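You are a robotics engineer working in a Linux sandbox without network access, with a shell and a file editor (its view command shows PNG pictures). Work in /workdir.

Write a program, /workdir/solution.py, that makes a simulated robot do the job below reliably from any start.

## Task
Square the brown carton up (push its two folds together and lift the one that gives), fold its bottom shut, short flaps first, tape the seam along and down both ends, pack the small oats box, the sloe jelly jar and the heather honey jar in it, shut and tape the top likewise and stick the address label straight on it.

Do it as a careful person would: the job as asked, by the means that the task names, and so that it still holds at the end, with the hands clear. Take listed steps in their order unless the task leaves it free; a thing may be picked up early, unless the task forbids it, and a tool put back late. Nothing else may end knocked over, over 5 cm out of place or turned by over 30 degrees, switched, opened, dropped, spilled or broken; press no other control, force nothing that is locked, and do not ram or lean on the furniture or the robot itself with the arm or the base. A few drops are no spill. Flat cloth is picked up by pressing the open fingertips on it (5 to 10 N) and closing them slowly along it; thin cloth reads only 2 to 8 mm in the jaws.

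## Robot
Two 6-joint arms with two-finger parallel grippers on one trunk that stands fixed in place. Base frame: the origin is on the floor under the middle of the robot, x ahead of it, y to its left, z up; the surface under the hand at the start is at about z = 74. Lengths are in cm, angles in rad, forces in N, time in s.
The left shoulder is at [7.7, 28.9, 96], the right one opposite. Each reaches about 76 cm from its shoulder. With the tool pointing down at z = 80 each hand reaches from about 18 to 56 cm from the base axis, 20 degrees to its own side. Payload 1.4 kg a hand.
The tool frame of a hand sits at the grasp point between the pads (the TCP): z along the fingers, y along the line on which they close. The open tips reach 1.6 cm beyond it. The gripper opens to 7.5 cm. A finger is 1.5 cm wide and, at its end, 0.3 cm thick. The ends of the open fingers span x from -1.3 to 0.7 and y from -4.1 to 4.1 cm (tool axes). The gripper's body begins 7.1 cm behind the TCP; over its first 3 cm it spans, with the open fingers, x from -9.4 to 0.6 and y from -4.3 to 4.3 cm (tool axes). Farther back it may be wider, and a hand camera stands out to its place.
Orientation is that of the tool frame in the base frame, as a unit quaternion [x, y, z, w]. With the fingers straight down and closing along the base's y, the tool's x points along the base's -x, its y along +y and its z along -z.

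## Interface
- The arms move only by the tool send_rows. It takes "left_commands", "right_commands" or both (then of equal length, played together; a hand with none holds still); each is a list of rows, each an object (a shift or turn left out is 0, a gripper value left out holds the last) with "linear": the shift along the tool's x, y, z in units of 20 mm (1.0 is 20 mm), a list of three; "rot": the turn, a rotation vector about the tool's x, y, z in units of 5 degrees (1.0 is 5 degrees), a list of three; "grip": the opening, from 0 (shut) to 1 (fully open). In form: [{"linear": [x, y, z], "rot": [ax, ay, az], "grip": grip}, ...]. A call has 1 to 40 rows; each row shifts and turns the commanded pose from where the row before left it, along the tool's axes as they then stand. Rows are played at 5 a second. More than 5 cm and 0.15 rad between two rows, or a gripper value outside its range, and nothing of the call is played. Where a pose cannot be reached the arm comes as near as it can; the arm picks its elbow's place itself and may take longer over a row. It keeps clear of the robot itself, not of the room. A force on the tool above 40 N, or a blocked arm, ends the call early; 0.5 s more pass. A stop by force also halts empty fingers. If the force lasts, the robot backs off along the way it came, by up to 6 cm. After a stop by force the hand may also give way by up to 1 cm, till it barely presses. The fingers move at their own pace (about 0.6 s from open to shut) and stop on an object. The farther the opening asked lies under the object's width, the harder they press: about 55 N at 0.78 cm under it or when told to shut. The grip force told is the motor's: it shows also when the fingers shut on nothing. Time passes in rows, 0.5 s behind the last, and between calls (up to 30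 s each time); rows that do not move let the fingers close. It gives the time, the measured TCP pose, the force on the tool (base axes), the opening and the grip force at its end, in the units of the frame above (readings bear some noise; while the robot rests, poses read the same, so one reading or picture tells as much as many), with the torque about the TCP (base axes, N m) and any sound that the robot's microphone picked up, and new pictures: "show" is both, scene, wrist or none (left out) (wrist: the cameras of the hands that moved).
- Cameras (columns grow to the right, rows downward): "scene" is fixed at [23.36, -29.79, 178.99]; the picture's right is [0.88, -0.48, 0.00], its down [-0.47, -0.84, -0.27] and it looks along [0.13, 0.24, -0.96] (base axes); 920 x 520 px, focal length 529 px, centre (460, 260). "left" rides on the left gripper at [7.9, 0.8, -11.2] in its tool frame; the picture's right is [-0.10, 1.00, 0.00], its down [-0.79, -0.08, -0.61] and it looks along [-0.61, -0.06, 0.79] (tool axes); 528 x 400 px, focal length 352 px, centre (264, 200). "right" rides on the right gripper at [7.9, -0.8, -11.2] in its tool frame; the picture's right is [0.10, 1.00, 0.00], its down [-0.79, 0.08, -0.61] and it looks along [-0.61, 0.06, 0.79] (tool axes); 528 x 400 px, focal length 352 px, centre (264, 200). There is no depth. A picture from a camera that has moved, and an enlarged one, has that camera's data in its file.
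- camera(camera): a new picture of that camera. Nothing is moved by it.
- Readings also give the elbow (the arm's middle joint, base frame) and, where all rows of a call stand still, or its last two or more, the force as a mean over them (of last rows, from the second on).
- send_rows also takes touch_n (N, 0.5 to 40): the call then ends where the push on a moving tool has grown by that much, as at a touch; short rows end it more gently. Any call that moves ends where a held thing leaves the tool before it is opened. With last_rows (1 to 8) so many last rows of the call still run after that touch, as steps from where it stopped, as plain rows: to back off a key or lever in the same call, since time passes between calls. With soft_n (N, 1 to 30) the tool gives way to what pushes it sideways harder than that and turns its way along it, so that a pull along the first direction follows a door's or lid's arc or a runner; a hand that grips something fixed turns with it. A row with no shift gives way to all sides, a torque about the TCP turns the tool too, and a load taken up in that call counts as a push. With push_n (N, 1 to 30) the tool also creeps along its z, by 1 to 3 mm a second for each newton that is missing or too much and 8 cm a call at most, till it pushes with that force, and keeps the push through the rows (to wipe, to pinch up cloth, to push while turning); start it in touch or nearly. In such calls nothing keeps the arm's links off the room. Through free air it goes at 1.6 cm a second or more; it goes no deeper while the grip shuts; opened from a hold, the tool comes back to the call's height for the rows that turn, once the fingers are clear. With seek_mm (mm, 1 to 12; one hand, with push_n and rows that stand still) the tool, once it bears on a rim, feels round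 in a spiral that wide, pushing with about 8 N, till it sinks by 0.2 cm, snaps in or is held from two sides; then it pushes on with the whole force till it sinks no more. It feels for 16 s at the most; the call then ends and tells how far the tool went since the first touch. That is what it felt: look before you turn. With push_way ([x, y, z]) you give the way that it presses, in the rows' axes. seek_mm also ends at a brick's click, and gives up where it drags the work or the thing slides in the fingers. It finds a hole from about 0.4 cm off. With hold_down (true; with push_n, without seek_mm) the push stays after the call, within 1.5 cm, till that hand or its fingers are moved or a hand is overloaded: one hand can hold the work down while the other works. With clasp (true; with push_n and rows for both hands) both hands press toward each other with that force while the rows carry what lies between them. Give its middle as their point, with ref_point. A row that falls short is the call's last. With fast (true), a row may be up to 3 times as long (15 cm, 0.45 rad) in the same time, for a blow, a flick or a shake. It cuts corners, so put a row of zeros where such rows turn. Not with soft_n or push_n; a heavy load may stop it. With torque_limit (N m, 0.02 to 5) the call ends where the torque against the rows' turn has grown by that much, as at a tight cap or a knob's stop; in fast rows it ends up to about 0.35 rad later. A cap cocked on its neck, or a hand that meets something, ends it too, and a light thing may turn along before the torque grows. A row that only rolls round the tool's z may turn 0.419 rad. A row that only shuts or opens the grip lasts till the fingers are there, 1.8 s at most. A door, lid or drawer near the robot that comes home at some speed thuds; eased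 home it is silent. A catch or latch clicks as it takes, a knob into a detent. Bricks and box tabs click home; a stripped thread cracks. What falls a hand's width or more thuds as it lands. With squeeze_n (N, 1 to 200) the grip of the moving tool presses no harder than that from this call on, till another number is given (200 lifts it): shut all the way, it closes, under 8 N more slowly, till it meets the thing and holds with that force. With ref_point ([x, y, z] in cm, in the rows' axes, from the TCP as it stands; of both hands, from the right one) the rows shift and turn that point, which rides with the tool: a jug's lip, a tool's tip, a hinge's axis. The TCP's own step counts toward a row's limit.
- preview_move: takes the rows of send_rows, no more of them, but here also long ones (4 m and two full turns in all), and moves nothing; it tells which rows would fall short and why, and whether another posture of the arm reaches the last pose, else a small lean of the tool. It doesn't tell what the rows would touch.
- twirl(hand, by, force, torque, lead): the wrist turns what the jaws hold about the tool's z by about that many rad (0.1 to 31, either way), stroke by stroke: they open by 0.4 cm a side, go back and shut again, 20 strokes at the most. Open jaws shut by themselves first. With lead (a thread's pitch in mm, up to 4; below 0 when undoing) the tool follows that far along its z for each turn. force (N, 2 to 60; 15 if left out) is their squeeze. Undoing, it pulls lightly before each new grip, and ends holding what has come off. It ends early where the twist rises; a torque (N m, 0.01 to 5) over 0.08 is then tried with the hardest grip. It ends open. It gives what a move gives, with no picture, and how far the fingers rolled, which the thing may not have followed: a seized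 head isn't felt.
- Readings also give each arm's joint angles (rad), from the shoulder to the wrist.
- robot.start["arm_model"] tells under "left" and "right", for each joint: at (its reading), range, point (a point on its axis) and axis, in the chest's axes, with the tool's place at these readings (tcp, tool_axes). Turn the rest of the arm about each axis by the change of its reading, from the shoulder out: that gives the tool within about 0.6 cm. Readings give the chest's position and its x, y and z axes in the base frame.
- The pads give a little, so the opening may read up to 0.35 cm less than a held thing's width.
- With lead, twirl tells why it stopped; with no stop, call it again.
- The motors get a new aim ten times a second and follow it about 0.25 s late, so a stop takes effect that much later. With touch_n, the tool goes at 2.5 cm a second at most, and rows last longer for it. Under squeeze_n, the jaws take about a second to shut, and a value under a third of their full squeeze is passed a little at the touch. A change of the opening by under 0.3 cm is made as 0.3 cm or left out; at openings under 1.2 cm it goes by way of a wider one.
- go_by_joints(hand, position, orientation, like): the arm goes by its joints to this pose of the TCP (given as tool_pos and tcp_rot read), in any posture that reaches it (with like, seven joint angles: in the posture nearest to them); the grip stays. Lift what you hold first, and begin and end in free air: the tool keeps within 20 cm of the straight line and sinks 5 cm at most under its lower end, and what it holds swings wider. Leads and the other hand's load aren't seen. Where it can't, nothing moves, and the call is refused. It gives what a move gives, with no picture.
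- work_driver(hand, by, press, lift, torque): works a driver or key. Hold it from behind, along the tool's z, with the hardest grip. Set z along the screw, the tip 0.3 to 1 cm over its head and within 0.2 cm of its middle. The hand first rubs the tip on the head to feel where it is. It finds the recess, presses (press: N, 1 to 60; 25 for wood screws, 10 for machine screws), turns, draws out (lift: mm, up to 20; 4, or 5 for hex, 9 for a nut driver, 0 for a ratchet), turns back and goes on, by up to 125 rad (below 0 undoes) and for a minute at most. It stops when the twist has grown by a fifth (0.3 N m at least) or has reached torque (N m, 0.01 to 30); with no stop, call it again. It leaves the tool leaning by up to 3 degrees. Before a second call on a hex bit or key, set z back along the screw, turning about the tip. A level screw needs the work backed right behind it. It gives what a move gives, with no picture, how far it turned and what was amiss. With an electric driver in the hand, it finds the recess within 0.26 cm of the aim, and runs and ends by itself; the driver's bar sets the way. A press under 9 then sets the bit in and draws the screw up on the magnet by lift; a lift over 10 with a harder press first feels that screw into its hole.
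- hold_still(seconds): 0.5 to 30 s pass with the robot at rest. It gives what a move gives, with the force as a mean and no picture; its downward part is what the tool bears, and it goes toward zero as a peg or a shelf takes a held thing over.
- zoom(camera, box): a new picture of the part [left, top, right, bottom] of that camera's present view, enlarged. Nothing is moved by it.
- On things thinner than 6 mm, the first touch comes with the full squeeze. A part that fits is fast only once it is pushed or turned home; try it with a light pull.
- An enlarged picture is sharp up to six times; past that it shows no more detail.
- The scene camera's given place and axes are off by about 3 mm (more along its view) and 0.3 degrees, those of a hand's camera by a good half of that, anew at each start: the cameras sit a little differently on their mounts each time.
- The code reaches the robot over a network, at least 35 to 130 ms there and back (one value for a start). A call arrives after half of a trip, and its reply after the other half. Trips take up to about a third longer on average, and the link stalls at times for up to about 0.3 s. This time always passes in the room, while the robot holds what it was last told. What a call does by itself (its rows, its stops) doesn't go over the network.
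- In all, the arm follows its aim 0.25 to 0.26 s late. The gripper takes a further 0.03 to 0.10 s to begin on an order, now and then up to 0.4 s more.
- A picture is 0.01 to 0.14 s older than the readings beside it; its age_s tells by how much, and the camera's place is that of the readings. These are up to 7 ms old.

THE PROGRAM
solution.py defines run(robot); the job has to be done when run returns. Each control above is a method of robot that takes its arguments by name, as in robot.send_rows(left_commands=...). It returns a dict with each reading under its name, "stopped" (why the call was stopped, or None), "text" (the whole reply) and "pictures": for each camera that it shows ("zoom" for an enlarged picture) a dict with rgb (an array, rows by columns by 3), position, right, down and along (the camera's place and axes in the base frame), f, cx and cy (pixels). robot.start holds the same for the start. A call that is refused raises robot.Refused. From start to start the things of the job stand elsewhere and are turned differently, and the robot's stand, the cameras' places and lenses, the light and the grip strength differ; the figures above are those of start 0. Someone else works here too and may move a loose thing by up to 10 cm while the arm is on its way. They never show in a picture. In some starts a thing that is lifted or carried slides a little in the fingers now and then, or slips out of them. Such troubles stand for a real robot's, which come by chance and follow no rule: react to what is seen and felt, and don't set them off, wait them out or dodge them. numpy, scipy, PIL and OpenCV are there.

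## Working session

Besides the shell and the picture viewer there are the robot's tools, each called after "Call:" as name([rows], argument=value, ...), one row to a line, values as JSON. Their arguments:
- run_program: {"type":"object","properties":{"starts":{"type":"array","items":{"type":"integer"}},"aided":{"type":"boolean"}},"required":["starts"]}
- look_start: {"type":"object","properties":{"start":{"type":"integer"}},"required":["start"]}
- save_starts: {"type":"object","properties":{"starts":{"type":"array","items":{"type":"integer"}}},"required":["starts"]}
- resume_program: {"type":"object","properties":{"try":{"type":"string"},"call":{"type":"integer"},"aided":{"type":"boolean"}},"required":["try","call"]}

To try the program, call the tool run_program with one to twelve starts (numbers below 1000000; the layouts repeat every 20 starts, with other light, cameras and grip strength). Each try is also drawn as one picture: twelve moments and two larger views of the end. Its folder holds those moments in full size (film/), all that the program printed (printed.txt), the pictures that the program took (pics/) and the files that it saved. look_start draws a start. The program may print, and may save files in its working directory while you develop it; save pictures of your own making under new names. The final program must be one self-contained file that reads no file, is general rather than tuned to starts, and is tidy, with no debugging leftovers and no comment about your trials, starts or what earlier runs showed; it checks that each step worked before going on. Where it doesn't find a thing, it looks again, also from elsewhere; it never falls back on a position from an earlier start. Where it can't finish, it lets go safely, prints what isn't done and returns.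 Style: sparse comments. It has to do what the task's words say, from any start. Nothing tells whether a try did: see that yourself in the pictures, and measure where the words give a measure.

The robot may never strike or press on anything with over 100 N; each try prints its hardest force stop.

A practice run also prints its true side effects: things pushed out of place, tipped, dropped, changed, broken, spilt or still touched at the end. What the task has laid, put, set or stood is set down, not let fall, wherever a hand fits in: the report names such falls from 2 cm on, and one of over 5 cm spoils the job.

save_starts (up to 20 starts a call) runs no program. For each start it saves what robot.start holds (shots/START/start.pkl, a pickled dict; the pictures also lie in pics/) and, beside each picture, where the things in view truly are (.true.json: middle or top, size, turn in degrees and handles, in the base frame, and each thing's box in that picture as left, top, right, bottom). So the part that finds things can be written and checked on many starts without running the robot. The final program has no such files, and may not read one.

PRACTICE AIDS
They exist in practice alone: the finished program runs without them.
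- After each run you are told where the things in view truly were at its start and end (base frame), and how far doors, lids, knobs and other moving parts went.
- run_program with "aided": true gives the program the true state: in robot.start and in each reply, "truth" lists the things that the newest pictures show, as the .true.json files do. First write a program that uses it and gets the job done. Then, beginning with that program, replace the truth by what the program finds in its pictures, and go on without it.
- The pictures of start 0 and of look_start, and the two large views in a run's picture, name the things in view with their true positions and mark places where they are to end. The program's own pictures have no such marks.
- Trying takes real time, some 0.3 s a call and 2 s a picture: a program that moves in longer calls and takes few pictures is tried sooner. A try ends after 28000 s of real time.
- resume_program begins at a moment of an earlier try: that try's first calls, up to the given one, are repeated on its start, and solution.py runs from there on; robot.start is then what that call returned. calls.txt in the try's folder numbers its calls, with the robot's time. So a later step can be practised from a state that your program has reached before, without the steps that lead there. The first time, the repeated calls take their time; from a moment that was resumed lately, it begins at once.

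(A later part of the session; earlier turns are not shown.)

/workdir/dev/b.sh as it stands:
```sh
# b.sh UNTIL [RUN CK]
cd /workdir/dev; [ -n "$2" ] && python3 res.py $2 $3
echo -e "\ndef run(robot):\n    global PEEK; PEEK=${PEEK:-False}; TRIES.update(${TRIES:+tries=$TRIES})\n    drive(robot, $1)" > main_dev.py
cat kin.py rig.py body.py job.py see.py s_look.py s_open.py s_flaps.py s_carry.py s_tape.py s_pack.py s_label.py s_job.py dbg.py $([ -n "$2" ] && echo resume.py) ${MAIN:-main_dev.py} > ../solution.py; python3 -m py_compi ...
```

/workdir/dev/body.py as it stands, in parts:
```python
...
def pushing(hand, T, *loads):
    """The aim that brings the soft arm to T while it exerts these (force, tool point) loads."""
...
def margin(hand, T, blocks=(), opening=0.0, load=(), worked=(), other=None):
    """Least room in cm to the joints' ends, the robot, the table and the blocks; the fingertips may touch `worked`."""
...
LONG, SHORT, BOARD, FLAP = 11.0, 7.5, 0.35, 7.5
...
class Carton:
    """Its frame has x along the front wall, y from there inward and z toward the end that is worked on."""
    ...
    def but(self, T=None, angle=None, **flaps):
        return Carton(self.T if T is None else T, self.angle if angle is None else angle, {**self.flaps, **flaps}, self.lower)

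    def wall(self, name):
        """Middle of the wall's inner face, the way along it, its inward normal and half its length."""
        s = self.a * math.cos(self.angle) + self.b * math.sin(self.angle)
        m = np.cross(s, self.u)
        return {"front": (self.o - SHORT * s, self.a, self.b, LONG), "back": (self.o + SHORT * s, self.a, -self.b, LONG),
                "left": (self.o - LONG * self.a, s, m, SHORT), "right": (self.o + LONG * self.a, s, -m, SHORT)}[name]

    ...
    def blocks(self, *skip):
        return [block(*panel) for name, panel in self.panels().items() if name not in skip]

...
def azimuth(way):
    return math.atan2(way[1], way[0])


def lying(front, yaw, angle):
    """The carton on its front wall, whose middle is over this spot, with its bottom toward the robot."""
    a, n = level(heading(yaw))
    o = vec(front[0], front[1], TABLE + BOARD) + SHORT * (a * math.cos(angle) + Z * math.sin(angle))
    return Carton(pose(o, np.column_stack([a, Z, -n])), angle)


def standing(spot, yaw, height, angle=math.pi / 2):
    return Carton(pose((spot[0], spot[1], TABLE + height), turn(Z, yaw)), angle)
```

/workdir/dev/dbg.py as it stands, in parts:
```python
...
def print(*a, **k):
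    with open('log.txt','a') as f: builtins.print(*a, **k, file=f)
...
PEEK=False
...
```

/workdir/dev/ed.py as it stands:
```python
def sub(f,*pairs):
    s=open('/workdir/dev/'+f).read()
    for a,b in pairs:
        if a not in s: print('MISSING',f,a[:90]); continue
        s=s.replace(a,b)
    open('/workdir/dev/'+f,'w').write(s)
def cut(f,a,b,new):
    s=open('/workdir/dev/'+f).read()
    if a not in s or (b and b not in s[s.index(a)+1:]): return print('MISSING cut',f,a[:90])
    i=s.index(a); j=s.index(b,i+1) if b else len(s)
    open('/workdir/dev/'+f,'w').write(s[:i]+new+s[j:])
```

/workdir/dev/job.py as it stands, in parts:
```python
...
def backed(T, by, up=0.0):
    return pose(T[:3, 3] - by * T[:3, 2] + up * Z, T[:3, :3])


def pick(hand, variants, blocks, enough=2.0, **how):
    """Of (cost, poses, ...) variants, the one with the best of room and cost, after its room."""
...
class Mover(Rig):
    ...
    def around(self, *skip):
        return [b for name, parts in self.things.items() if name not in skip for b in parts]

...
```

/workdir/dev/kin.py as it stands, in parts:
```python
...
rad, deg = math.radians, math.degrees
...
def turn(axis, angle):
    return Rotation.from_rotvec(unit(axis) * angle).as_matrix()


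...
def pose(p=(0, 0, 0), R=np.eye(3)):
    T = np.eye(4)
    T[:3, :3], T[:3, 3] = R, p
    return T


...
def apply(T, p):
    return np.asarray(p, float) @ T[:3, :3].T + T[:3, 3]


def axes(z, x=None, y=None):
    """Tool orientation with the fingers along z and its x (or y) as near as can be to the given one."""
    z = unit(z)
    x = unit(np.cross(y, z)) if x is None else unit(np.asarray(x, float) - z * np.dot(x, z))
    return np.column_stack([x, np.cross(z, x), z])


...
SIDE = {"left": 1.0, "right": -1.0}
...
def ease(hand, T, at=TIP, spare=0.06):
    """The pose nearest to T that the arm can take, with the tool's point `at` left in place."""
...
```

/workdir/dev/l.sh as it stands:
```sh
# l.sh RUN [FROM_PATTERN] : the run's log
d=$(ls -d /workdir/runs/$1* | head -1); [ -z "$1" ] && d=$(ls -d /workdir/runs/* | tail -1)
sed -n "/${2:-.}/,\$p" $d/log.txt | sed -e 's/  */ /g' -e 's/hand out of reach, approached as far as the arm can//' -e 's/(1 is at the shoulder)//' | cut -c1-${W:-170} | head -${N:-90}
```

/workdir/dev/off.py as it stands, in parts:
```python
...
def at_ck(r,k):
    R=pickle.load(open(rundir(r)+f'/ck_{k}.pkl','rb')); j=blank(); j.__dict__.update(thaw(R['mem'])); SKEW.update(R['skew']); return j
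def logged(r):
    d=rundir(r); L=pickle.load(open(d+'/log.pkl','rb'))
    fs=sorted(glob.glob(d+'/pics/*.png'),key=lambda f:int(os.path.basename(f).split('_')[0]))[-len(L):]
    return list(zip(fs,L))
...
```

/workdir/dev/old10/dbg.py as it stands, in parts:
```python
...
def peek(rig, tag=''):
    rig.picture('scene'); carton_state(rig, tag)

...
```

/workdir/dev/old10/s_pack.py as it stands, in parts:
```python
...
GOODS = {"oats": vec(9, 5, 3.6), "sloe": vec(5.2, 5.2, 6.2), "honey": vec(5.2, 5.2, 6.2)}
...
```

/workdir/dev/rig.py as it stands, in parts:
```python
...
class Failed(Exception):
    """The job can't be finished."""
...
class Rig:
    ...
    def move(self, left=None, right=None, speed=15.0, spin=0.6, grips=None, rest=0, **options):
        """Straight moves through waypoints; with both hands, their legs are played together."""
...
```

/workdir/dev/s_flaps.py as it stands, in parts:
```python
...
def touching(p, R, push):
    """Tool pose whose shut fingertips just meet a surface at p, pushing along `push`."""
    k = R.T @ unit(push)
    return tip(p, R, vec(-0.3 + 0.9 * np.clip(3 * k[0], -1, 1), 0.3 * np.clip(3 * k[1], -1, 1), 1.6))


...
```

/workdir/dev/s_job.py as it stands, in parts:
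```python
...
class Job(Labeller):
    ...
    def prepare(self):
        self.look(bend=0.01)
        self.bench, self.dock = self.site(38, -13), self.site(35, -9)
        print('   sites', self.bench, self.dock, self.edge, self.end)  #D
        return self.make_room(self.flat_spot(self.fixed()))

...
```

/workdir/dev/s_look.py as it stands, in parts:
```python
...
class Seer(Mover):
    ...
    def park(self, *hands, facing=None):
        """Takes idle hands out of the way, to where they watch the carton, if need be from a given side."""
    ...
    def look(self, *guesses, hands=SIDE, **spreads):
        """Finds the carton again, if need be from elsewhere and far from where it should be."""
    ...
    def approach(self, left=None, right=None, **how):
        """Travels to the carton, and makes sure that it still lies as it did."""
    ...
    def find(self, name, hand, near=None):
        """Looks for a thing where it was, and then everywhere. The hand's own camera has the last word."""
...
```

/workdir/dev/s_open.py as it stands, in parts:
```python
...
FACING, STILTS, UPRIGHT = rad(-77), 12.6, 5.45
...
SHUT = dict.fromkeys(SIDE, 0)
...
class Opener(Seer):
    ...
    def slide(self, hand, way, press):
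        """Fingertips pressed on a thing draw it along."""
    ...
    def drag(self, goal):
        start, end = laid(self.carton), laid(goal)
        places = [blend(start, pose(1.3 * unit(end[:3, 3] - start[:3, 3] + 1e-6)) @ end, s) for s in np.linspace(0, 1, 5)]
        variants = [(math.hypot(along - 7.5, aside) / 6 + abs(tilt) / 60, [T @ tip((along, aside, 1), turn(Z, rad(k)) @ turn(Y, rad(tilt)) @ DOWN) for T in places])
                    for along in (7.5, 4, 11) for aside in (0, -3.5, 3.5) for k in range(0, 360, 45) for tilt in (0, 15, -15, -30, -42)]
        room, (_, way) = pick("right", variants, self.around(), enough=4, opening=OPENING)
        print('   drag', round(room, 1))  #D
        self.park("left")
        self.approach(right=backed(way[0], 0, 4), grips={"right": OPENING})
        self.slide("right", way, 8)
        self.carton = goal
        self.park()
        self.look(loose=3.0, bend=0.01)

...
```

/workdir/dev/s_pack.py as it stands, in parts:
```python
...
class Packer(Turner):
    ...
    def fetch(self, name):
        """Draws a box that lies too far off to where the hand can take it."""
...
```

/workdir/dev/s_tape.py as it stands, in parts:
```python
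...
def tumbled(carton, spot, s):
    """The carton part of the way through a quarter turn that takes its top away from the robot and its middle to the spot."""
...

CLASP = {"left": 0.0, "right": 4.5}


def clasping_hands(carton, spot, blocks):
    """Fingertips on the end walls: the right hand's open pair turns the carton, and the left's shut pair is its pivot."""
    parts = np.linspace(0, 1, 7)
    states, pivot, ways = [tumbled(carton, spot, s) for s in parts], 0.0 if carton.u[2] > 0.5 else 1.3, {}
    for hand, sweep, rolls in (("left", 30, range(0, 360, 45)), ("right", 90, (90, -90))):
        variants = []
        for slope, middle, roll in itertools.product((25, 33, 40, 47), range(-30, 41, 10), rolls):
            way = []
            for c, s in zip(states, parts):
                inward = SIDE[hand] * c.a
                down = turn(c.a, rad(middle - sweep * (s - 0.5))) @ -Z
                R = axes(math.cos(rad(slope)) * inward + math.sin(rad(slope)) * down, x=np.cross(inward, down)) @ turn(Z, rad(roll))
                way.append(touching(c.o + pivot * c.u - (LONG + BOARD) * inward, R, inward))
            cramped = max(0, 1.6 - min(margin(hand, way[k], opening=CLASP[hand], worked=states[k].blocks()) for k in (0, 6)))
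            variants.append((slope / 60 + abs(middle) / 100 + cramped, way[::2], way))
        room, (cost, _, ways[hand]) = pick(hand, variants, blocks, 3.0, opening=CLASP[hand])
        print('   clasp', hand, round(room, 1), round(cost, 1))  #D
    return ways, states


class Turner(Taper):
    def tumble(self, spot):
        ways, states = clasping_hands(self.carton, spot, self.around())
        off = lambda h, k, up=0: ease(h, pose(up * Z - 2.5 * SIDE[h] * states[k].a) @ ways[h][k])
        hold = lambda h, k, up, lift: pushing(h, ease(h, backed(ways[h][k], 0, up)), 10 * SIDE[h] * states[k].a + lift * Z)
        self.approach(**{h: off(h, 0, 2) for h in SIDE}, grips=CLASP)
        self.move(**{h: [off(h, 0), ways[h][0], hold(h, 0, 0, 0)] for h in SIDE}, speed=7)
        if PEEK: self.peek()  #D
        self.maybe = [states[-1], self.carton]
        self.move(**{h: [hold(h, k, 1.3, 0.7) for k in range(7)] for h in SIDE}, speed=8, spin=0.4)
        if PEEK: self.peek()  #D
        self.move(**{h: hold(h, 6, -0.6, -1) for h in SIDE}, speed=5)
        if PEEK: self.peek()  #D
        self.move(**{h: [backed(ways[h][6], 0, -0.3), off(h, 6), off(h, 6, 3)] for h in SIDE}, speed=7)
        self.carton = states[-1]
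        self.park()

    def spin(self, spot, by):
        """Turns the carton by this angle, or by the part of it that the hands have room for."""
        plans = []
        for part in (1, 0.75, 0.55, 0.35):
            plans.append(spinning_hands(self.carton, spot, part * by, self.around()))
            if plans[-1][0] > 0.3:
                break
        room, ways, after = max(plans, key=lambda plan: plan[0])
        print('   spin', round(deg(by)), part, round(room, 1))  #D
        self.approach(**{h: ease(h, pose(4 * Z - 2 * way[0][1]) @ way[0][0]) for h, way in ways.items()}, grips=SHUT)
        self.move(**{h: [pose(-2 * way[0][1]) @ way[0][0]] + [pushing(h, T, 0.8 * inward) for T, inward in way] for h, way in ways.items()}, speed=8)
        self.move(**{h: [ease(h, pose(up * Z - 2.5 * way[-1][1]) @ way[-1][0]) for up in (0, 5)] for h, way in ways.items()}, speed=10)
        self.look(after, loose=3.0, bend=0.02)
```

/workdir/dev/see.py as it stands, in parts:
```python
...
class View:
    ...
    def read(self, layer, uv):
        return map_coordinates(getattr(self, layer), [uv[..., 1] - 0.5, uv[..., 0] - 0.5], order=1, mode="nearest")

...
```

```bash
cd /workdir/dev; cat > o1.py <<'E'
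exec(open('off.py').read())
j=at_ck('117_start59',9)
parts=np.linspace(0,1,5)
for x,y in ((38,-13),(44,-13),(44,-22)):
 c0=standing((x,y),FACING,STILTS).but(left=math.pi/2,right=math.pi/2,front=math.pi/2,back=math.pi/2)
 c1=Carton(lying((x,y),FACING,math.pi/2).T,lower=c0.flaps)
 for c,piv in ((c0,-1.2),(c1,1.2)):
  states=[tumbled(c,(x,y),s) for s in parts]
  for hand in SIDE:
    out=[]
    for sweep in (90,70,55):
      res=[]
      for slope,middle,roll in itertools.product((40,47,55),range(-50,51,10),(0,180)):
        r=9
        for k,s in zip(states,parts):
            inward=SIDE[hand]*k.a
            down=turn(k.a,rad(middle-sweep*(s-0.5)))@-Z
            R=axes(math.cos(rad(slope))*inward+math.sin(rad(slope))*down,x=np.cross(inward,down))@turn(Z,rad(roll))
            r=min(r,margin(hand,touching(k.o+piv*k.u-(LONG+BOARD)*inward,R,inward),worked=k.blocks() if s in(0,1) else ()))
            if r<0: break
        res.append((round(r,1),slope,middle,roll))
      out.append(f"{sweep}:{sorted(res)[::-1][:2]}")
    print(x,y,piv,hand[0],*out)
E
python3 o1.py
```

```text
38 -13 -1.2 l 90:[(2.1, 47, -20, 180), (1.6, 40, -20, 180)] 70:[(2.8, 40, -20, 180), (2.6, 47, -10, 180)] 55:[(3.0, 40, -10, 180), (3.0, 40, -20, 180)]
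38 -13 -1.2 r 90:[(2.3, 47, 40, 0), (2.2, 55, 30, 0)] 70:[(3.0, 40, 40, 0), (3.0, 40, 30, 0)] 55:[(3.0, 40, 50, 0), (3.0, 40, 40, 0)]
38 -13 1.2 l 90:[(0.2, 55, -20, 180), (0.1, 40, 20, 180)] 70:[(2.2, 55, -20, 180), (1.8, 47, -20, 180)] 55:[(3.0, 40, -20, 0), (2.6, 47, -20, 180)]
38 -13 1.2 r 90:[(0.9, 55, 30, 0), (0.6, 47, 30, 0)] 70:[(2.6, 47, 30, 0), (2.6, 47, 20, 0)] 55:[(3.0, 40, 30, 0), (3.0, 40, 20, 0)]
44 -13 -1.2 l 90:[(3.0, 40, 30, 180), (3.0, 40, 20, 180)] 70:[(3.0, 40, 40, 180), (3.0, 40, 30, 180)] 55:[(3.0, 40, 40, 180), (3.0, 40, 30, 180)]
44 -13 -1.2 r 90:[(0.3, 55, 40, 0), (-1.4, 47, -50, 0)] 70:[(2.7, 40, 40, 0), (2.6, 47, 40, 0)] 55:[(3.0, 40, 50, 0), (3.0, 40, 40, 0)]
44 -13 1.2 l 90:[(3.0, 40, 10, 180), (3.0, 40, 0, 180)] 70:[(3.0, 40, 20, 180), (3.0, 40, 10, 180)] 55:[(3.0, 40, 30, 180), (3.0, 40, 20, 180)]
44 -13 1.2 r 90:[(-0.4, 40, 10, 180), (-0.7, 40, 20, 0)] 70:[(2.6, 47, 30, 0), (2.2, 55, 30, 0)] 55:[(3.0, 40, 30, 0), (2.6, 47, 30, 0)]
44 -22 -1.2 l 90:[(3.0, 40, 30, 180), (3.0, 40, 20, 180)] 70:[(3.0, 40, 40, 180), (3.0, 40, 30, 180)] 55:[(3.0, 40, 50, 180), (3.0, 40, 40, 180)]
44 -22 -1.2 r 90:[(-0.0, 40, 0, 0), (-0.1, 47, -10, 0)] 70:[(2.2, 55, 50, 0), (2.2, 55, 40, 0)] 55:[(3.0, 40, 50, 0), (2.6, 47, 50, 0)]
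44 -22 1.2 l 90:[(3.0, 40, 10, 180), (3.0, 40, 0, 180)] 70:[(3.0, 40, 20, 180), (3.0, 40, 10, 180)] 55:[(3.0, 40, 30, 180), (3.0, 40, 20, 180)]
44 -22 1.2 r 90:[(-0.1, 47, 40, 180), (-0.1, 40, -10, 180)] 70:[(0.9, 55, 40, 0), (0.6, 47, 40, 0)] 55:[(2.2, 55, 40, 0), (2.2, 55, 30, 0)]
```

```bash
cd /workdir/dev; cat ed.py; cat > p1.py <<'E'
from ed import *
cut('s_tape.py','CLASP = {','    def spin(self','''def clasping_hands(carton, spot, blocks):
    """Fingertips on the end walls, which hold only with their broad edge. They turn with the carton as far as they can."""
    parts = np.linspace(0, 1, 7)
    states, pivot = [tumbled(carton, spot, s) for s in parts], (0, -1.5, -1.2) if carton.u[2] > 0.5 else (0, 0, 2.4)
    plans = []
    for sweep in (90, 75, 60):
        rooms, ways = [], {}
        for hand in SIDE:
            variants = []
            for slope, first, roll in itertools.product((47, 41, 55), range(10, 86, 10), (1, -1)):
                way = []
                for c, s in zip(states, parts):
                    inward, down = SIDE[hand] * c.a, turn(c.a, rad(first - min(sweep, 90 * s))) @ -Z
                    R = axes(math.cos(rad(slope)) * inward + math.sin(rad(slope)) * down, x=roll * np.cross(inward, down))
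                    way.append(touching(apply(c.T, pivot) - (LONG + BOARD) * inward, R, inward))
                cramped = max(0, 1.6 - min(margin(hand, way[k], worked=states[k].blocks()) for k in (0, 6)))
                variants.append((abs(slope - 49) / 20 + abs(first - sweep / 2) / 150 + cramped, way, way))
            room, (cost, _, ways[hand]) = pick(hand, variants, blocks, 2.5)
            rooms.append(room - cost)
        plans.append((min(rooms) + sweep / 25, ways, states))
        print('   clasp', sweep, np.round(rooms, 1))  #D
        if min(rooms) > 1.4:
            break
    return max(plans, key=lambda plan: plan[0])[1:]


class Turner(Taper):
    def tumble(self, spot):
        ways, states = clasping_hands(self.carton, spot, self.around())
        off = lambda h, k, up=0: ease(h, pose(up * Z - 2.5 * SIDE[h] * states[k].a) @ ways[h][k])
        hold = lambda h, k, up, lift: pushing(h, ease(h, backed(ways[h][k], 0, up)), 9 * SIDE[h] * states[k].a + lift * Z)
        self.approach(**{h: off(h, 0, 2) for h in SIDE}, grips=SHUT)
        self.move(**{h: [off(h, 0), ways[h][0], hold(h, 0, 0, 0)] for h in SIDE}, speed=7)
        if PEEK: self.peek()  #D
        self.maybe = [states[-1], self.carton]
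        self.move(**{h: [hold(h, k, 1.6, 0.7) for k in range(6)] for h in SIDE}, speed=8, spin=0.4)
        if PEEK: self.peek()  #D
        self.move(**{h: hold(h, 6, -0.6, -1) for h in SIDE}, speed=5)
        if PEEK: self.peek()  #D
        self.move(**{h: [backed(ways[h][6], 0, -0.3), off(h, 6), off(h, 6, 3)] for h in SIDE}, speed=7)
        self.carton = states[-1]
        self.park()

''')
E
python3 p1.py; grep -n "def spin" -B3 s_tape.py | tail -5; PEEK=True TRIES=1 ./b.sh 11 117_start59 9
```

```text
def sub(f,*pairs):
    s=open('/workdir/dev/'+f).read()
    for a,b in pairs:
        if a not in s: print('MISSING',f,a[:90]); continue
        s=s.replace(a,b)
    open('/workdir/dev/'+f,'w').write(s)
def cut(f,a,b,new):
    s=open('/workdir/dev/'+f).read()
    if a not in s or (b and b not in s[s.index(a)+1:]): return print('MISSING cut',f,a[:90])
    i=s.index(a); j=s.index(b,i+1) if b else len(s)
    open('/workdir/dev/'+f,'w').write(s[:i]+new+s[j:])
--
157-        self.carton = states[-1]
158-        self.park()
159-
160:    def spin(self, spot, by):
117_start59 call 357
built
```

Call:
resume_program(try="117_start59", call=357, aided=true)

```text
start 59: the program ran to its end; ended at 557 s after 48 calls; force stops 0; side effects: none; picture: runs/124_start59/film.png
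truly, at the start (base frame, cm): small oats box middle [54.9, -5.8, 75.8], turned -6.0 degrees; brown carton inside top [48.7, -24.1, 81.8], turned -88.0 degrees; sloe jelly jar middle [33.0, 0.1, 77.1], turned -14.0 degrees; heather honey jar middle [39.1, 9.5, 77.1], turned -95.0 degrees; address label middle [57.8, 8.0, 81.5], turned -90.0 degrees; brown carton left bottom flap middle [44.5, -20.8, 74.8], turned to 0.0 degrees (shut 90.0, open 0.0); brown carton front bottom flap middle [44.2, -24.3, 74.2], turned to 0.0 degrees (shut 90.0, open 0.0); brown carton left wall middle [53.0, -20.4, 74.8], turned to 2.0 degrees (shut 90.0, open 0.0); brown carton back bottom flap middle [44.8, -39.3, 75.1], turned to 0.0 degrees (shut 90.0, open 0.0); brown carton left top flap middle [61.5, -20.1, 74.8], turned to 0.0 degrees (shut 90.0, open 0.0); brown carton back wall middle [53.7, -38.9, 75.1], turned to 178.0 degrees (shut 90.0, open 0.0); brown carton front top flap middle [62.0, -23.6, 74.2], turned to 0.0 degrees (shut 90.0, open 0.0)
truly, at the end (base frame, cm): brown carton middle [29.8, -11.5, 79.2], turned 106.0 degrees; small oats box middle [46.2, 17.2, 75.8], turned -18.0 degrees; brown carton inside top [37.2, -9.4, 74.8], turned 106.0 degrees; sloe jelly jar middle [34.6, 27.0, 77.1], turned 25.0 degrees; heather honey jar middle [36.9, 17.0, 77.1], turned -70.0 degrees; address label middle [57.8, 8.0, 81.5], turned -90.0 degrees; brown carton left top flap middle [40.3, -20.0, 87.7], turned to -1.0 degrees (shut 90.0, open 0.0); brown carton front top flap middle [29.9, -11.4, 88.1], turned to 0.9 degrees (shut 90.0, open 0.0); brown carton left wall middle [40.3, -20.0, 79.2], turned to 89.0 degrees (shut 90.0, open 0.0); brown carton right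 top flap middle [34.1, 1.5, 87.7], turned to 0.5 degrees (shut 90.0, open 0.0); brown carton left bottom flap middle [39.2, -16.3, 74.6], turned to 90.0 degrees (shut 90.0, open 0.0); brown carton front bottom flap middle [33.5, -10.4, 74.2], turned to 90.3 degrees (shut 90.0, open 0.0); brown carton right wall middle [34.1, 1.5, 79.2], turned to 89.0 degrees (shut 90.0, open 0.0); brown carton back top flap middle [44.5, -7.0, 88.1], turned to 0.7 degrees (shut 90.0, open 0.0); brown carton back bottom flap middle [40.9, -8.1, 74.2], turned to 90.3 degrees (shut 90.0, open 0.0); brown carton back wall middle [44.5, -7.0, 79.2], turned to 91.0 degrees (shut 90.0, open 0.0)
truly, parts that move: brown carton left bottom flap turns from 90 (shut) to 0 (open) degrees: 0 at the start, 0 to 91.4 on the way, 90 at the end; brown carton front bottom flap turns from 90 (shut) to 0 (open) degrees: 0 at the start, 0 to 90.4 on the way, 90.3 at the end; brown carton left wall turns from 90 (shut) to 0 (open) degrees: 2 at the start, 2 to 89 on the way, 89 at the end; brown carton back bottom flap turns from 90 (shut) to 0 (open) degrees: 0 at the start, 0 to 90.4 on the way, 90.3 at the end; brown carton left top flap turns from 90 (shut) to 0 (open) degrees: 0 at the start, -1 to 0 on the way, -1 at the end; brown carton back wall turns from 90 (shut) to 0 (open) degrees: 178 at the start, 91 to 178 on the way, 91 at the end; brown carton front top flap turns from 90 (shut) to 0 (open) degrees: 0 at the start, 0 to 0.9 on the way, 0.9 at the end; brown carton right bottom flap turns from 90 (shut) to 0 (open) degrees: 90.8 at the start, 90 to 90.8 on the way, 90 at the end
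reached 11
```

```bash
cd /workdir/dev; W=200 ./l.sh 124; cat s_pack.py
```

```text
-- ck 9 call 357 real 0
== lay_over () t511
 look#3 slr [0.8] d0.09 o[ 38.1 -13.3 86.6] yaw-80 th89 err[-0.2 -0.1] 1 th-1 flaps 90 90 91 91 / 90 90 90 90
 clasp 90 [-0.9 2.2]
 clasp 75 [1.9 2.2]
 look#6 slr [0.58] d0.14 o[ 38.1 -13.3 86.6] yaw-80 th89 err[-0.2 -0.1] 0 th-0 flaps 90 90 91 91 / 90 90 90 90
 peek#9 o[ 38.2 -13.5 86.6] yaw-80 u[0. 0.] th89 90 90 91 91 l[-11.4 -2.1 -0.7] r[10.8 -1.9 -1.2]
 peek#12 o[ 41.2 -12.5 86.5] yaw-75 u[0.94 0.26] th89 90 90 91 91 l[-11.6 -1.5 -0.6] r[10.8 -2. -1.5]
 peek#15 o[ 41.5 -12.6 81.9] yaw-75 u[0.97 0.26] th89 90 90 90 91 l[-11.7 -1.3 -0.6] r[10.7 -1.9 -1.5]
 look#18 slr [0.68 0.29] d0.09 o[ 41.5 -12.6 81.9] yaw-75 th89 err[-0.2 -0.1] 0 th0 flaps 90 90 90 91 / 90 90 90 90
-- ck 10 call 381 real 36
== set_upright () t535
 look#21 slr [0.68] d0.16 o[ 41.5 -12.6 81.9] yaw-75 th91 err[-0.2 0. ] 0 th-1 flaps 1 1 0 -1 / 0 1 0 -0
 clasp 90 [0.4 1.6]
 clasp 75 [1.9 2.2]
 look#24 slr [0.73] d0.11 o[ 41.5 -12.6 81.9] yaw-75 th91 err[-0.3 0.2] 0 th-3 flaps 1 1 0 -1 / 0 1 0 -0
 peek#27 o[ 41.5 -12.7 81.9] yaw-76 u[-0.97 -0.25] th91 1 1 0 -1 l[-11.5 0.4 2.7] r[10.8 -0.5 2.9]
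 peek#30 o[38. -9.7 83. ] yaw-73 u[-0.22 -0.07] th91 1 1 0 -1 l[-11.7 0.4 2.1] r[10.8 -0.7 2.9]
 peek#33 o[37.2 -9.2 79.4] yaw-74 u[-0. -0.01] th91 1 1 0 -1 l[-11.7 0.3 1.9] r[10.8 -0.7 2.8]
 look#36 slr [0.62 0.4 ] d0.10 o[37.2 -9.2 79.3] yaw-74 th91 err[-0.3 -0.1] 1 th-1 flaps 1 1 0 -1 / 0 1 1 0


# ---------------------------------------------------------------- packing

BERTHS = {"oats": (1.5, 4.2), "sloe": (6.6, -3.4), "honey": (-0.4, -3.4)}
FLOOR = -4.5


def stowing(carton, name, blocks):
    """For the best holds that get the thing to its berth: the cost, and the berth with the lean that keeps the hand off the flaps."""
    (a, b), found = BERTHS[name], []
    for tilt in (0, -8, -16, -24, -32):
        variants, hold = [], holding(name, tilt)
        for lean in (6, 9, 12, 15, 18):
            berth = carton.T @ pose((a, b, FLOOR + GOODS[name][1] / 2 * math.sin(rad(lean))), turn(X, math.copysign(rad(lean), b)))
            variants.append((lean / 60, [berth @ pose(d * Z) @ hold for d in (0, 3, 6)], berth))
        room, (cost, _, berth) = pick("left", variants, blocks + carton.blocks(), opening=5.0)
        found.append((abs(tilt) / 90 + cost + 1 - room, hold, berth))
    return [f for f in found if f[0] < min(f[0] for f in found) + 0.4]


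def any_hold(name):
    return [(abs(tilt) / 40 + abs(roll) / 10, holding(name, tilt, roll)) for tilt in (0, -16, 16, -32, 30, -45) for roll in (0, 8, -8, 15, -15)]


class Packer(Turner):
    def in_way(self, name, x, swept, carton):
        """By how much a thing at x lacks room: from the carton's way, or for the hand that is to pack it."""
        lack = 1.5 - clearance(swept, [block(*part) for part in lay(x, LOOKS[name][3])])
        if lack > 0:
            return lack
        holds = [(cost, hold) for cost, hold, _ in self.holds[name]]
        return 1.0 - self.grasp("left", name, x, holds, self.around(name) + carton.blocks())[0]

    def fetch(self, name):
        """Draws a box that lies too far off to where the hand can take it."""
        x, blocks = self.places[name], self.around(name) + self.carton.blocks()
        ways = []
        for far, k in itertools.product(np.arange(6, 19, 1.5), np.radians(np.arange(140, 221, 10))):
            places = [x + s * far * heading(k) for s in np.linspace(0, 1, 4)]
            room = min(clearance(np.column_stack([apply(on_table(p), OATS[:, :3]), OATS[:, 3]]), blocks) for p in places[1:])
            if room > 0:
                ways.append((min(room, self.grasp("left", name, places[-1], any_hold(name), blocks)[0]) - far / 30, places))
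        if not ways:
            raise Failed(f"the {name} lies out of reach")
        places = max(ways, key=lambda way: way[0])[1]
        out = unit(places[0] - places[-1])
        hook = out * (1.2 + min(GOODS[name][:2] / 2 / np.abs(turn(Z, -x[2]) @ out + 1e-6)[:2])) + (TABLE + GOODS[name][2] - 0.3) * Z
        variants = [(tilt / 30 + abs(roll) / 100, [tip(p * [1, 1, 0] + hook, turn(Z, rad(yaw)) @ turn(Y, -rad(tilt)) @ DOWN @ turn(Z, rad(roll))) for p in places])
                    for yaw in range(-60, 31, 10) for tilt in (40, 50, 56, 62, 68) for roll in (0, 25, -25, 45, -45, 90, -90)]
        room, (_, way) = pick("left", variants, blocks)
        print('   fetch', places[-1], max(w[0] for w in ways), round(room, 1), way[0][:3,:3].round(2).tolist())  #D
        self.travel(left=ease("left", backed(way[0], 0, 3)), grips=SHUT)
        self.settle("left", ease("left", backed(way[0], 0, 3)), tries=1)
        self.slide("left", way, 9)
        self.find(name, "left", places[-1])

    def make_room(self, flat):
        """Sets goods aside that are in the way of the work, or where they could not be packed from."""
        carton = standing(self.dock, FACING, UPRIGHT).but(left=-0.5, right=-0.5)
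        self.holds = {name: stowing(carton, name, self.fixed()) for name in GOODS}
        swept = [flat.but(blend(self.carton.T, flat.T, s)).cloud() for s in (0.3, 0.65, 1)] if flat is not self.carton else []
        swept += [balls("left", opening_hands(flat, self.fixed(), self.edge)[1])[:-LINKS]]
        swept += [vec((*p, TABLE + 4, 15)) for p in (self.bench, self.dock, (self.bench + flat.wall("front")[0][:2]) / 2)]
        swept = np.vstack(swept)
        for name in sorted(GOODS, key=lambda name: -self.places[name][1]):
            x = self.places[name]
            if self.in_way(name, x, swept, carton) <= 0:
                continue
            places = [vec(*p) for p in itertools.product(np.arange(max(22, self.edge + 5), 62, 2.5), np.arange(5, self.end - 4, 2.5))]
            room, _, hold = self.grasp("left", name, x, any_hold(name), self.around(name) + self.carton.blocks())
            if room < 0 and name == "oats":
                self.fetch(name)
                return False
            for p in sorted(places, key=lambda p: math.dist(p, x[:2]) + math.dist(p, (34, 24))):
                if clearance(vec((*p, TABLE + 3, 7.0)), self.around(name) + self.carton.blocks()) < 0:
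                    continue
                turns = [vec(*p, k) for k in np.radians(np.arange(-180, 180, 20))]
                room, (_, _, goal) = pick("left", [(abs(solve("left", on_table(t) @ hold)[0][5]), [on_table(t) @ hold], t) for t in turns], self.around(name), opening=OPENING)
                if room > 1 and self.in_way(name, goal, swept, carton) <= 0:
                    print('   move', name, x, goal)  #D
                    self.take("left", name, [(0, hold)])
                    self.put("left", goal)
                    break
            else: print('   ! no place for', name)  #D
        return True

    def stow(self, name):
        options = stowing(self.carton, name, self.around(name))
        self.take("left", name, [(cost, hold) for cost, hold, _ in options])
        cost, hold, berth = next(o for o in options if o[1] is self.held["left"][1])
        berth = inv(self.carton.T) @ berth
        down = lambda shift, hold: [ease("left", self.carton.T @ pose(shift) @ berth @ pose(d * Z) @ hold, inv(hold)[:3, 3]) for d in (18.5, 14, 10, 7, 3, 0)]
        self.travel(left=down(0 * Z, hold)[0])
        print('   stow', name, round(cost, 1))  #D
        for a, b in ((0, 0), (-0.8, 0.6), (0.8, 0.6), (-1.5, -0.6)):
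            hold = self.check_hold("left")
            self.look(hands=["right"], loose=1.0, bend=0.02)
            way = down(vec(a, b * np.sign(berth[1, 3]), 0), hold)
            self.go("left", [self.bearing("left", W) for W in way[:4]], speed=8)
            for now, then in zip(way[3:], way[4:]):
                self.settle("left", now, tries=1)
                self.go("left", then @ inv(now) @ self.aim["left"], speed=5)
            self.shift("left", -0.7 * Z, speed=4)
            short = self.at("left")[2, 3] - way[-1][2, 3]
            print('   short of the floor', round(short, 2), self.miss('left', way[-1]))  #D
            if PEEK: self.peek()  #D
            if short < 1.0:
                self.go("left", self.at("left"), grip=self.width("left") + 1.3, rest=2)
                self.unload("left")
                return self.go("left", way[-2:0:-1], speed=10)
            self.go("left", [self.bearing("left", W) for W in way[-2::-1]], speed=10)
        raise Amiss(f"the {name} does not go down into the carton")
```

```bash
cd /workdir/dev; cat > o2.py <<'E'
exec(open('off.py').read())
LG=logged(120)
for i,(f,l) in enumerate(LG):
    o=[t for t in l['truth'] if t['name']=='small oats box']
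    if l['cam']=='scene' or o: print(i+1,l['cam'],round(l['last']['time']),o and (o[0]['centre'],o[0]['yaw']))
E
python3 o2.py; cat /workdir/runs/120*/calls.txt | sed -n '20,70p' | cut -c1-110; ls /workdir/runs/120*/film; cat s_carry.py | sed -n 1,101p
```

```text
1 scene 42 ([70.7, 4.4, 75.8], -80.0)
2 left 42 ([70.7, 4.4, 75.8], -80.0)
3 right 42 ([70.7, 4.4, 75.8], -80.0)
4 scene 48 ([70.7, 4.4, 75.8], -80.0)
5 left 48 ([70.7, 4.4, 75.8], -80.0)
6 left 57 ([70.7, 4.4, 75.8], -80.0)
7 scene 64 ([70.7, 4.4, 75.8], -80.0)
8 left 64 ([70.7, 4.4, 75.8], -80.0)
9 scene 84 ([70.6, 4.4, 75.8], -80.0)
10 left 84 ([70.6, 4.4, 75.8], -80.0)
11 right 84 ([70.6, 4.4, 75.8], -80.0)
12 scene 101 ([59.7, 4.7, 75.8], -80.0)
13 left 101 ([59.7, 4.7, 75.8], -80.0)
14 right 101 ([59.7, 4.7, 75.8], -80.0)
15 scene 116 ([48.7, 4.7, 75.8], -80.0)
16 left 116 ([48.7, 4.7, 75.8], -80.0)
20 42.3 s send_rows
21 42.4 s zoom
22 42.5 s camera
23 42.6 s camera
24 42.6 s zoom
25 42.8 s camera
26 42.9 s camera
27 47.5 s send_rows
28 47.6 s zoom
29 47.7 s camera
30 48.7 s send_rows
31 49.5 s send_rows
32 50.7 s send_rows
33 51.5 s send_rows
34 53.6 s send_rows
35 55.2 s send_rows
36 57.3 s send_rows
37 57.3 s camera
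38 58.8 s send_rows
39 59.5 s send_rows
40 60.7 s send_rows
41 61.5 s send_rows
42 62.6 s send_rows
43 64.0 s send_rows
44 64.1 s zoom
45 64.2 s camera
46 69.8 s send_rows
47 70.6 s send_rows
48 74.7 s send_rows
49 75.9 s send_rows
50 77.1 s send_rows
51 83.7 s send_rows
52 83.8 s zoom
53 83.9 s camera
54 84.0 s camera
55 88.5 s send_rows
56 89.3 s send_rows
57 92.7 s send_rows
58 96.0 s send_rows
59 97.2 s send_rows
60 98.5 s send_rows
61 101.0 s send_rows
62 101.0 s zoom
63 101.2 s camera
64 101.2 s camera
65 105.4 s send_rows
66 106.2 s send_rows
67 109.9 s send_rows
68 112.7 s send_rows
69 113.7 s send_rows
70 115.7 s send_rows
00_0s.png
01_23s.png
02_32s.png
03_48s.png
04_54s.png
05_64s.png
06_70s.png
07_84s.png
08_89s.png
09_101s.png
10_110s.png
11_116s.png


# ---------------------------------------------------------------- carrying things

GOODS = {"oats": vec(9, 5, 3.6), "sloe": vec(5.2, 5.2, 6.2), "honey": vec(5.2, 5.2, 6.2)}
ROLLER, WHEEL, WEIGHT = vec(22.9, -3.35, 2.9), 1.25, vec(11, 1, 2.9)
GRIP = pose((4.5, 0, 2.0), axes(vec(math.sin(rad(18)), 0, -math.cos(rad(18))), x=X))
GUN = vec((-4.5, 0, 2.9, 1.7), (-1.5, 0, 2.9, 1.7), (12.8, 2.6, 2.9, 3.0),
          *[(12.8 + 3.3 * math.cos(a), 2.6 + 3.3 * math.sin(a), w, 2.1) for a in np.radians(np.arange(0, 360, 45)) for w in (1.7, 4.1)],
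          *[(u, v, w, 1.3) for u, v in ((23.2, -3.35), (20.5, -1.5), (18, -2.5)) for w in (1.2, 4.6)])
OATS, POT = vec(*[(x, y, 1.8, 2.0) for x in (-2.9, 0, 2.9) for y in (-0.8, 0.8)]), vec((0, 0, 2.2, 2.7), (0, 0, 4.0, 2.7))
# The balls that a thing fills, its width in the jaws, the squeeze, its weight and where that acts.
LOADS = {"oats": (OATS, 5.0, 15, 1.5, 1.8 * Z), "sloe": (POT, 4.9, 25, 1.5, 3 * Z), "honey": (POT, 4.9, 25, 1.5, 3 * Z), "gun": (GUN, 2.4, 200, 5.0, WEIGHT)}


def holding(name, tilt, roll=0):
    """The tool's pose in the frame of one of the goods."""
    return tip((0, 0, GOODS[name][2] - 2.3), turn(X, rad(roll)) @ turn(Y, rad(tilt)) @ DOWN, vec(-0.5, 0, 1.4))


def turns_of(name):
    return [pose(R=turn(Z, rad(k))) for k in {"oats": (0, 180), "gun": (0,)}.get(name, range(0, 360, 15))]


class Carrier(Folder):
    def grasp(self, hand, name, x, holds, blocks):
        """Of (cost, hold) pairs, the best for the thing at x: its room, its turn about the thing and the hold."""
        variants = []
        for (cost, hold), spin in itertools.product(holds, turns_of(name)):
            T = on_table(x) @ spin @ hold
            variants.append((cost + abs(solve(hand, T)[0][5]) / 4, [T, backed(T, 3.5, 1.5)], spin, hold))
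        room, (_, _, spin, hold) = pick(hand, variants, blocks, opening=OPENING if name in GOODS else 6.0)
        return room, spin, hold

    def bear(self, hand, name, hold):
        cloud, _, _, weight, centre = LOADS[name]
        self.held[hand] = name, hold
        self.load[hand], self.weight[hand] = np.column_stack([apply(inv(hold), cloud[:, :3]), cloud[:, 3]]), [(weight * Z, apply(inv(hold), centre))]

    def unload(self, hand):
        self.held[hand], self.load[hand], self.weight[hand] = None, (), ()

    def take(self, hand, name, holds, true_hold=None):
        """Picks a thing up. A `true_hold` is what the shutting jaws turn it to."""
        _, width, squeeze, _, _ = LOADS[name]
        for _ in range(4):
            before = self.places[name]
            room, spin, hold = self.grasp(hand, name, before, holds, self.around(name) + self.carton.blocks())
            print('   take', name, round(room, 1))  #D
            self.travel(**{hand: ease(hand, backed(on_table(before) @ spin @ hold, 4, 3))}, grips={hand: OPENING})
            self.find(name, hand)
            x = self.places[name]
            x[2] = before[2] + (wrap(x[2] - before[2], math.pi if name == "oats" else 2 * math.pi) if len(turns_of(name)) < 3 else 0)
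            if math.dist(x[:2], before[:2]) < 2 and abs(x[2] - before[2]) < 0.2:
                break
        else:
            raise Amiss(f"the {name} does not lie still")
        T = on_table(x) @ spin @ hold
        self.go(hand, ease(hand, backed(T, 3.5, 1.5)), speed=10)
        self.settle(hand, ease(hand, backed(T, 3.5, 1.5)), tries=1)
        self.go(hand, pose(T[:3, 3] - backed(T, 3.2, 1.3)[:3, 3]) @ self.aim[hand], speed=8)
        self.settle(hand, T)
        self.jaws(hand, 0, squeeze_n=squeeze)
        show(self, 'gripped', (hand,))  #D
        if abs(self.width(hand) - width) > 0.8:
            raise Amiss(f"the {name} is not in the jaws")
        self.taken = self.at(hand)
        self.bear(hand, name, hold if true_hold is None else true_hold)
        del self.things[name], self.places[name]
        self.go(hand, [self.bearing(hand, T), self.bearing(hand, ease(hand, backed(T, 0, 5)))], speed=8)

    def check_hold(self, hand):
        """Sees how the thing sits in the jaws now."""
        name, hold = self.held[hand]
        layer, parts = LOOKS[name][:2]
        views, tool = [self.view(hand)], self.at(hand)
        if name == "gun":
            layer, parts = "brown", HANDLE + disc((12.8, 2.6, 2.9), 10.7, 4.8) + slab(ROLLER, (2.4, 2.4, 4.8))
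            views += self.views_of(apply(tool @ inv(hold), ROLLER), 36, [OTHER[hand]])
        slid = lambda x: pose(x[:3], Rotation.from_rotvec(x[3:]).as_matrix()) @ inv(hold)
        x, doubt, share = fit(views, lambda x: [(tool @ slid(x) @ frame, size) for frame, size in parts], np.zeros(6),
                              (1.3, 0.25, 0.8, 0.025, 0.12 if name == "gun" else 0.08, 0.025), layer, (2.5, 2, 1.2, 0.7, 0.4))
        print('   in hand', name, x[:3], np.degrees(x[3:]).round(1), round(share, 2))  #D
        if share > 0.25:
            self.bear(hand, name, inv(slid(x)))
        return self.held[hand][1]

    def put(self, hand, x):
        """Sets what the hand holds down on the table."""
        name, hold = self.held[hand]
        self.travel(**{hand: ease(hand, backed(on_table(x) @ hold, 0, 7))})
        T = ease(hand, on_table(x) @ self.check_hold(hand))
        self.go(hand, self.bearing(hand, backed(T, 0, 1.5)), speed=7)
        self.settle(hand, backed(T, 0, 1.5), tries=1)
        self.shift(hand, -1.8 * Z, speed=4)
        self.go(hand, backed(T, 0, -0.3), speed=4)
        self.jaws(hand, min(OPENING, self.width(hand) + 3))
        self.unload(hand)
        self.note(name, vec(*x))
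        self.go(hand, ease(hand, backed(T, 4, 3)), speed=10)
        self.find(name, hand)
```

View /workdir/runs/120_start52/film.png

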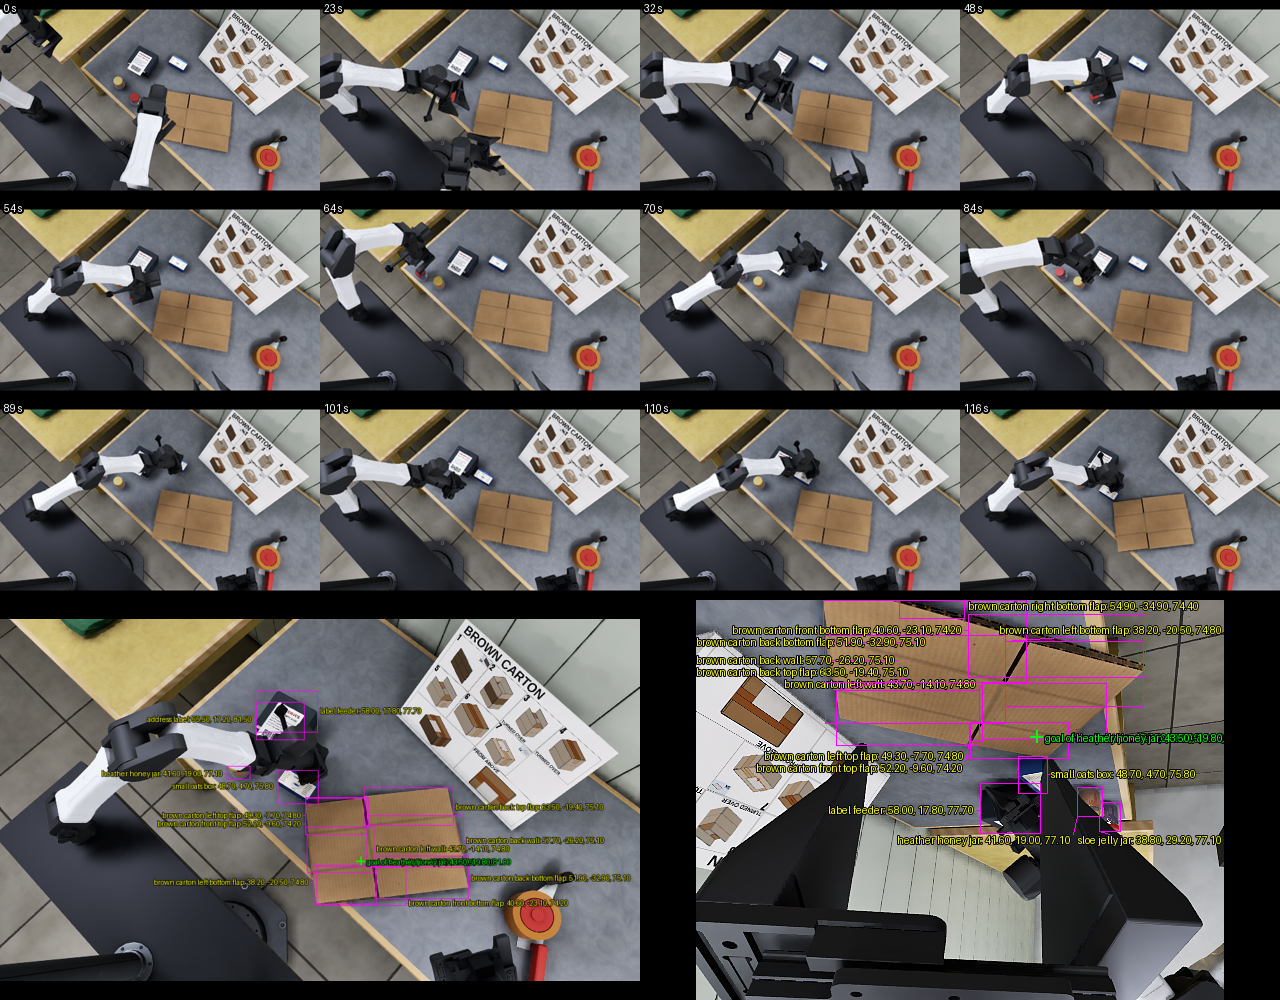

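```bash
cd /workdir/dev; cat > p1.py <<'E'
from ed import *
sub('s_pack.py',
('''    def fetch(self, name):
        """Draws a box that lies too far off to where the hand can take it."""''','''    def fetch(self, name, cramped):
        """Draws a box that lies too far off to where the hand has more room to take it, if there is such a place."""'''),
('''        if not ways:
            raise Failed(f"the {name} lies out of reach")
        places = max(ways, key=lambda way: way[0])[1]
''','''        room, places = max(ways, key=lambda way: way[0], default=(cramped, None))
        if room < cramped + 0.7:
            return False
'''),
('''        self.slide("left", way, 9)
        self.find(name, "left", places[-1])
''','''        self.slide("left", way, 6.5)
        self.find(name, "left", places[-1])
        return True
'''),
('''            if room < 0 and name == "oats":
                self.fetch(name)
                return False
''','''            if room < -0.3 and name == "oats" and self.fetch(name, room):
                return False
'''))
sub('s_job.py',('''        self.look(bend=0.01)
        self.bench,''','''        self.look(bend=0.01)
        for name in GOODS if self.round else ():
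            self.find(name, "left")
        self.bench,'''))
sub('s_open.py',("print('   drag', round(room, 1))  #D","print('   drag', round(room, 1), way[0][:3,2].round(2), goal.wall('front')[0][:2], round(deg(azimuth(goal.a))))  #D"))
E
python3 p1.py; TRIES=3 ./b.sh 20
```

```text
built
```

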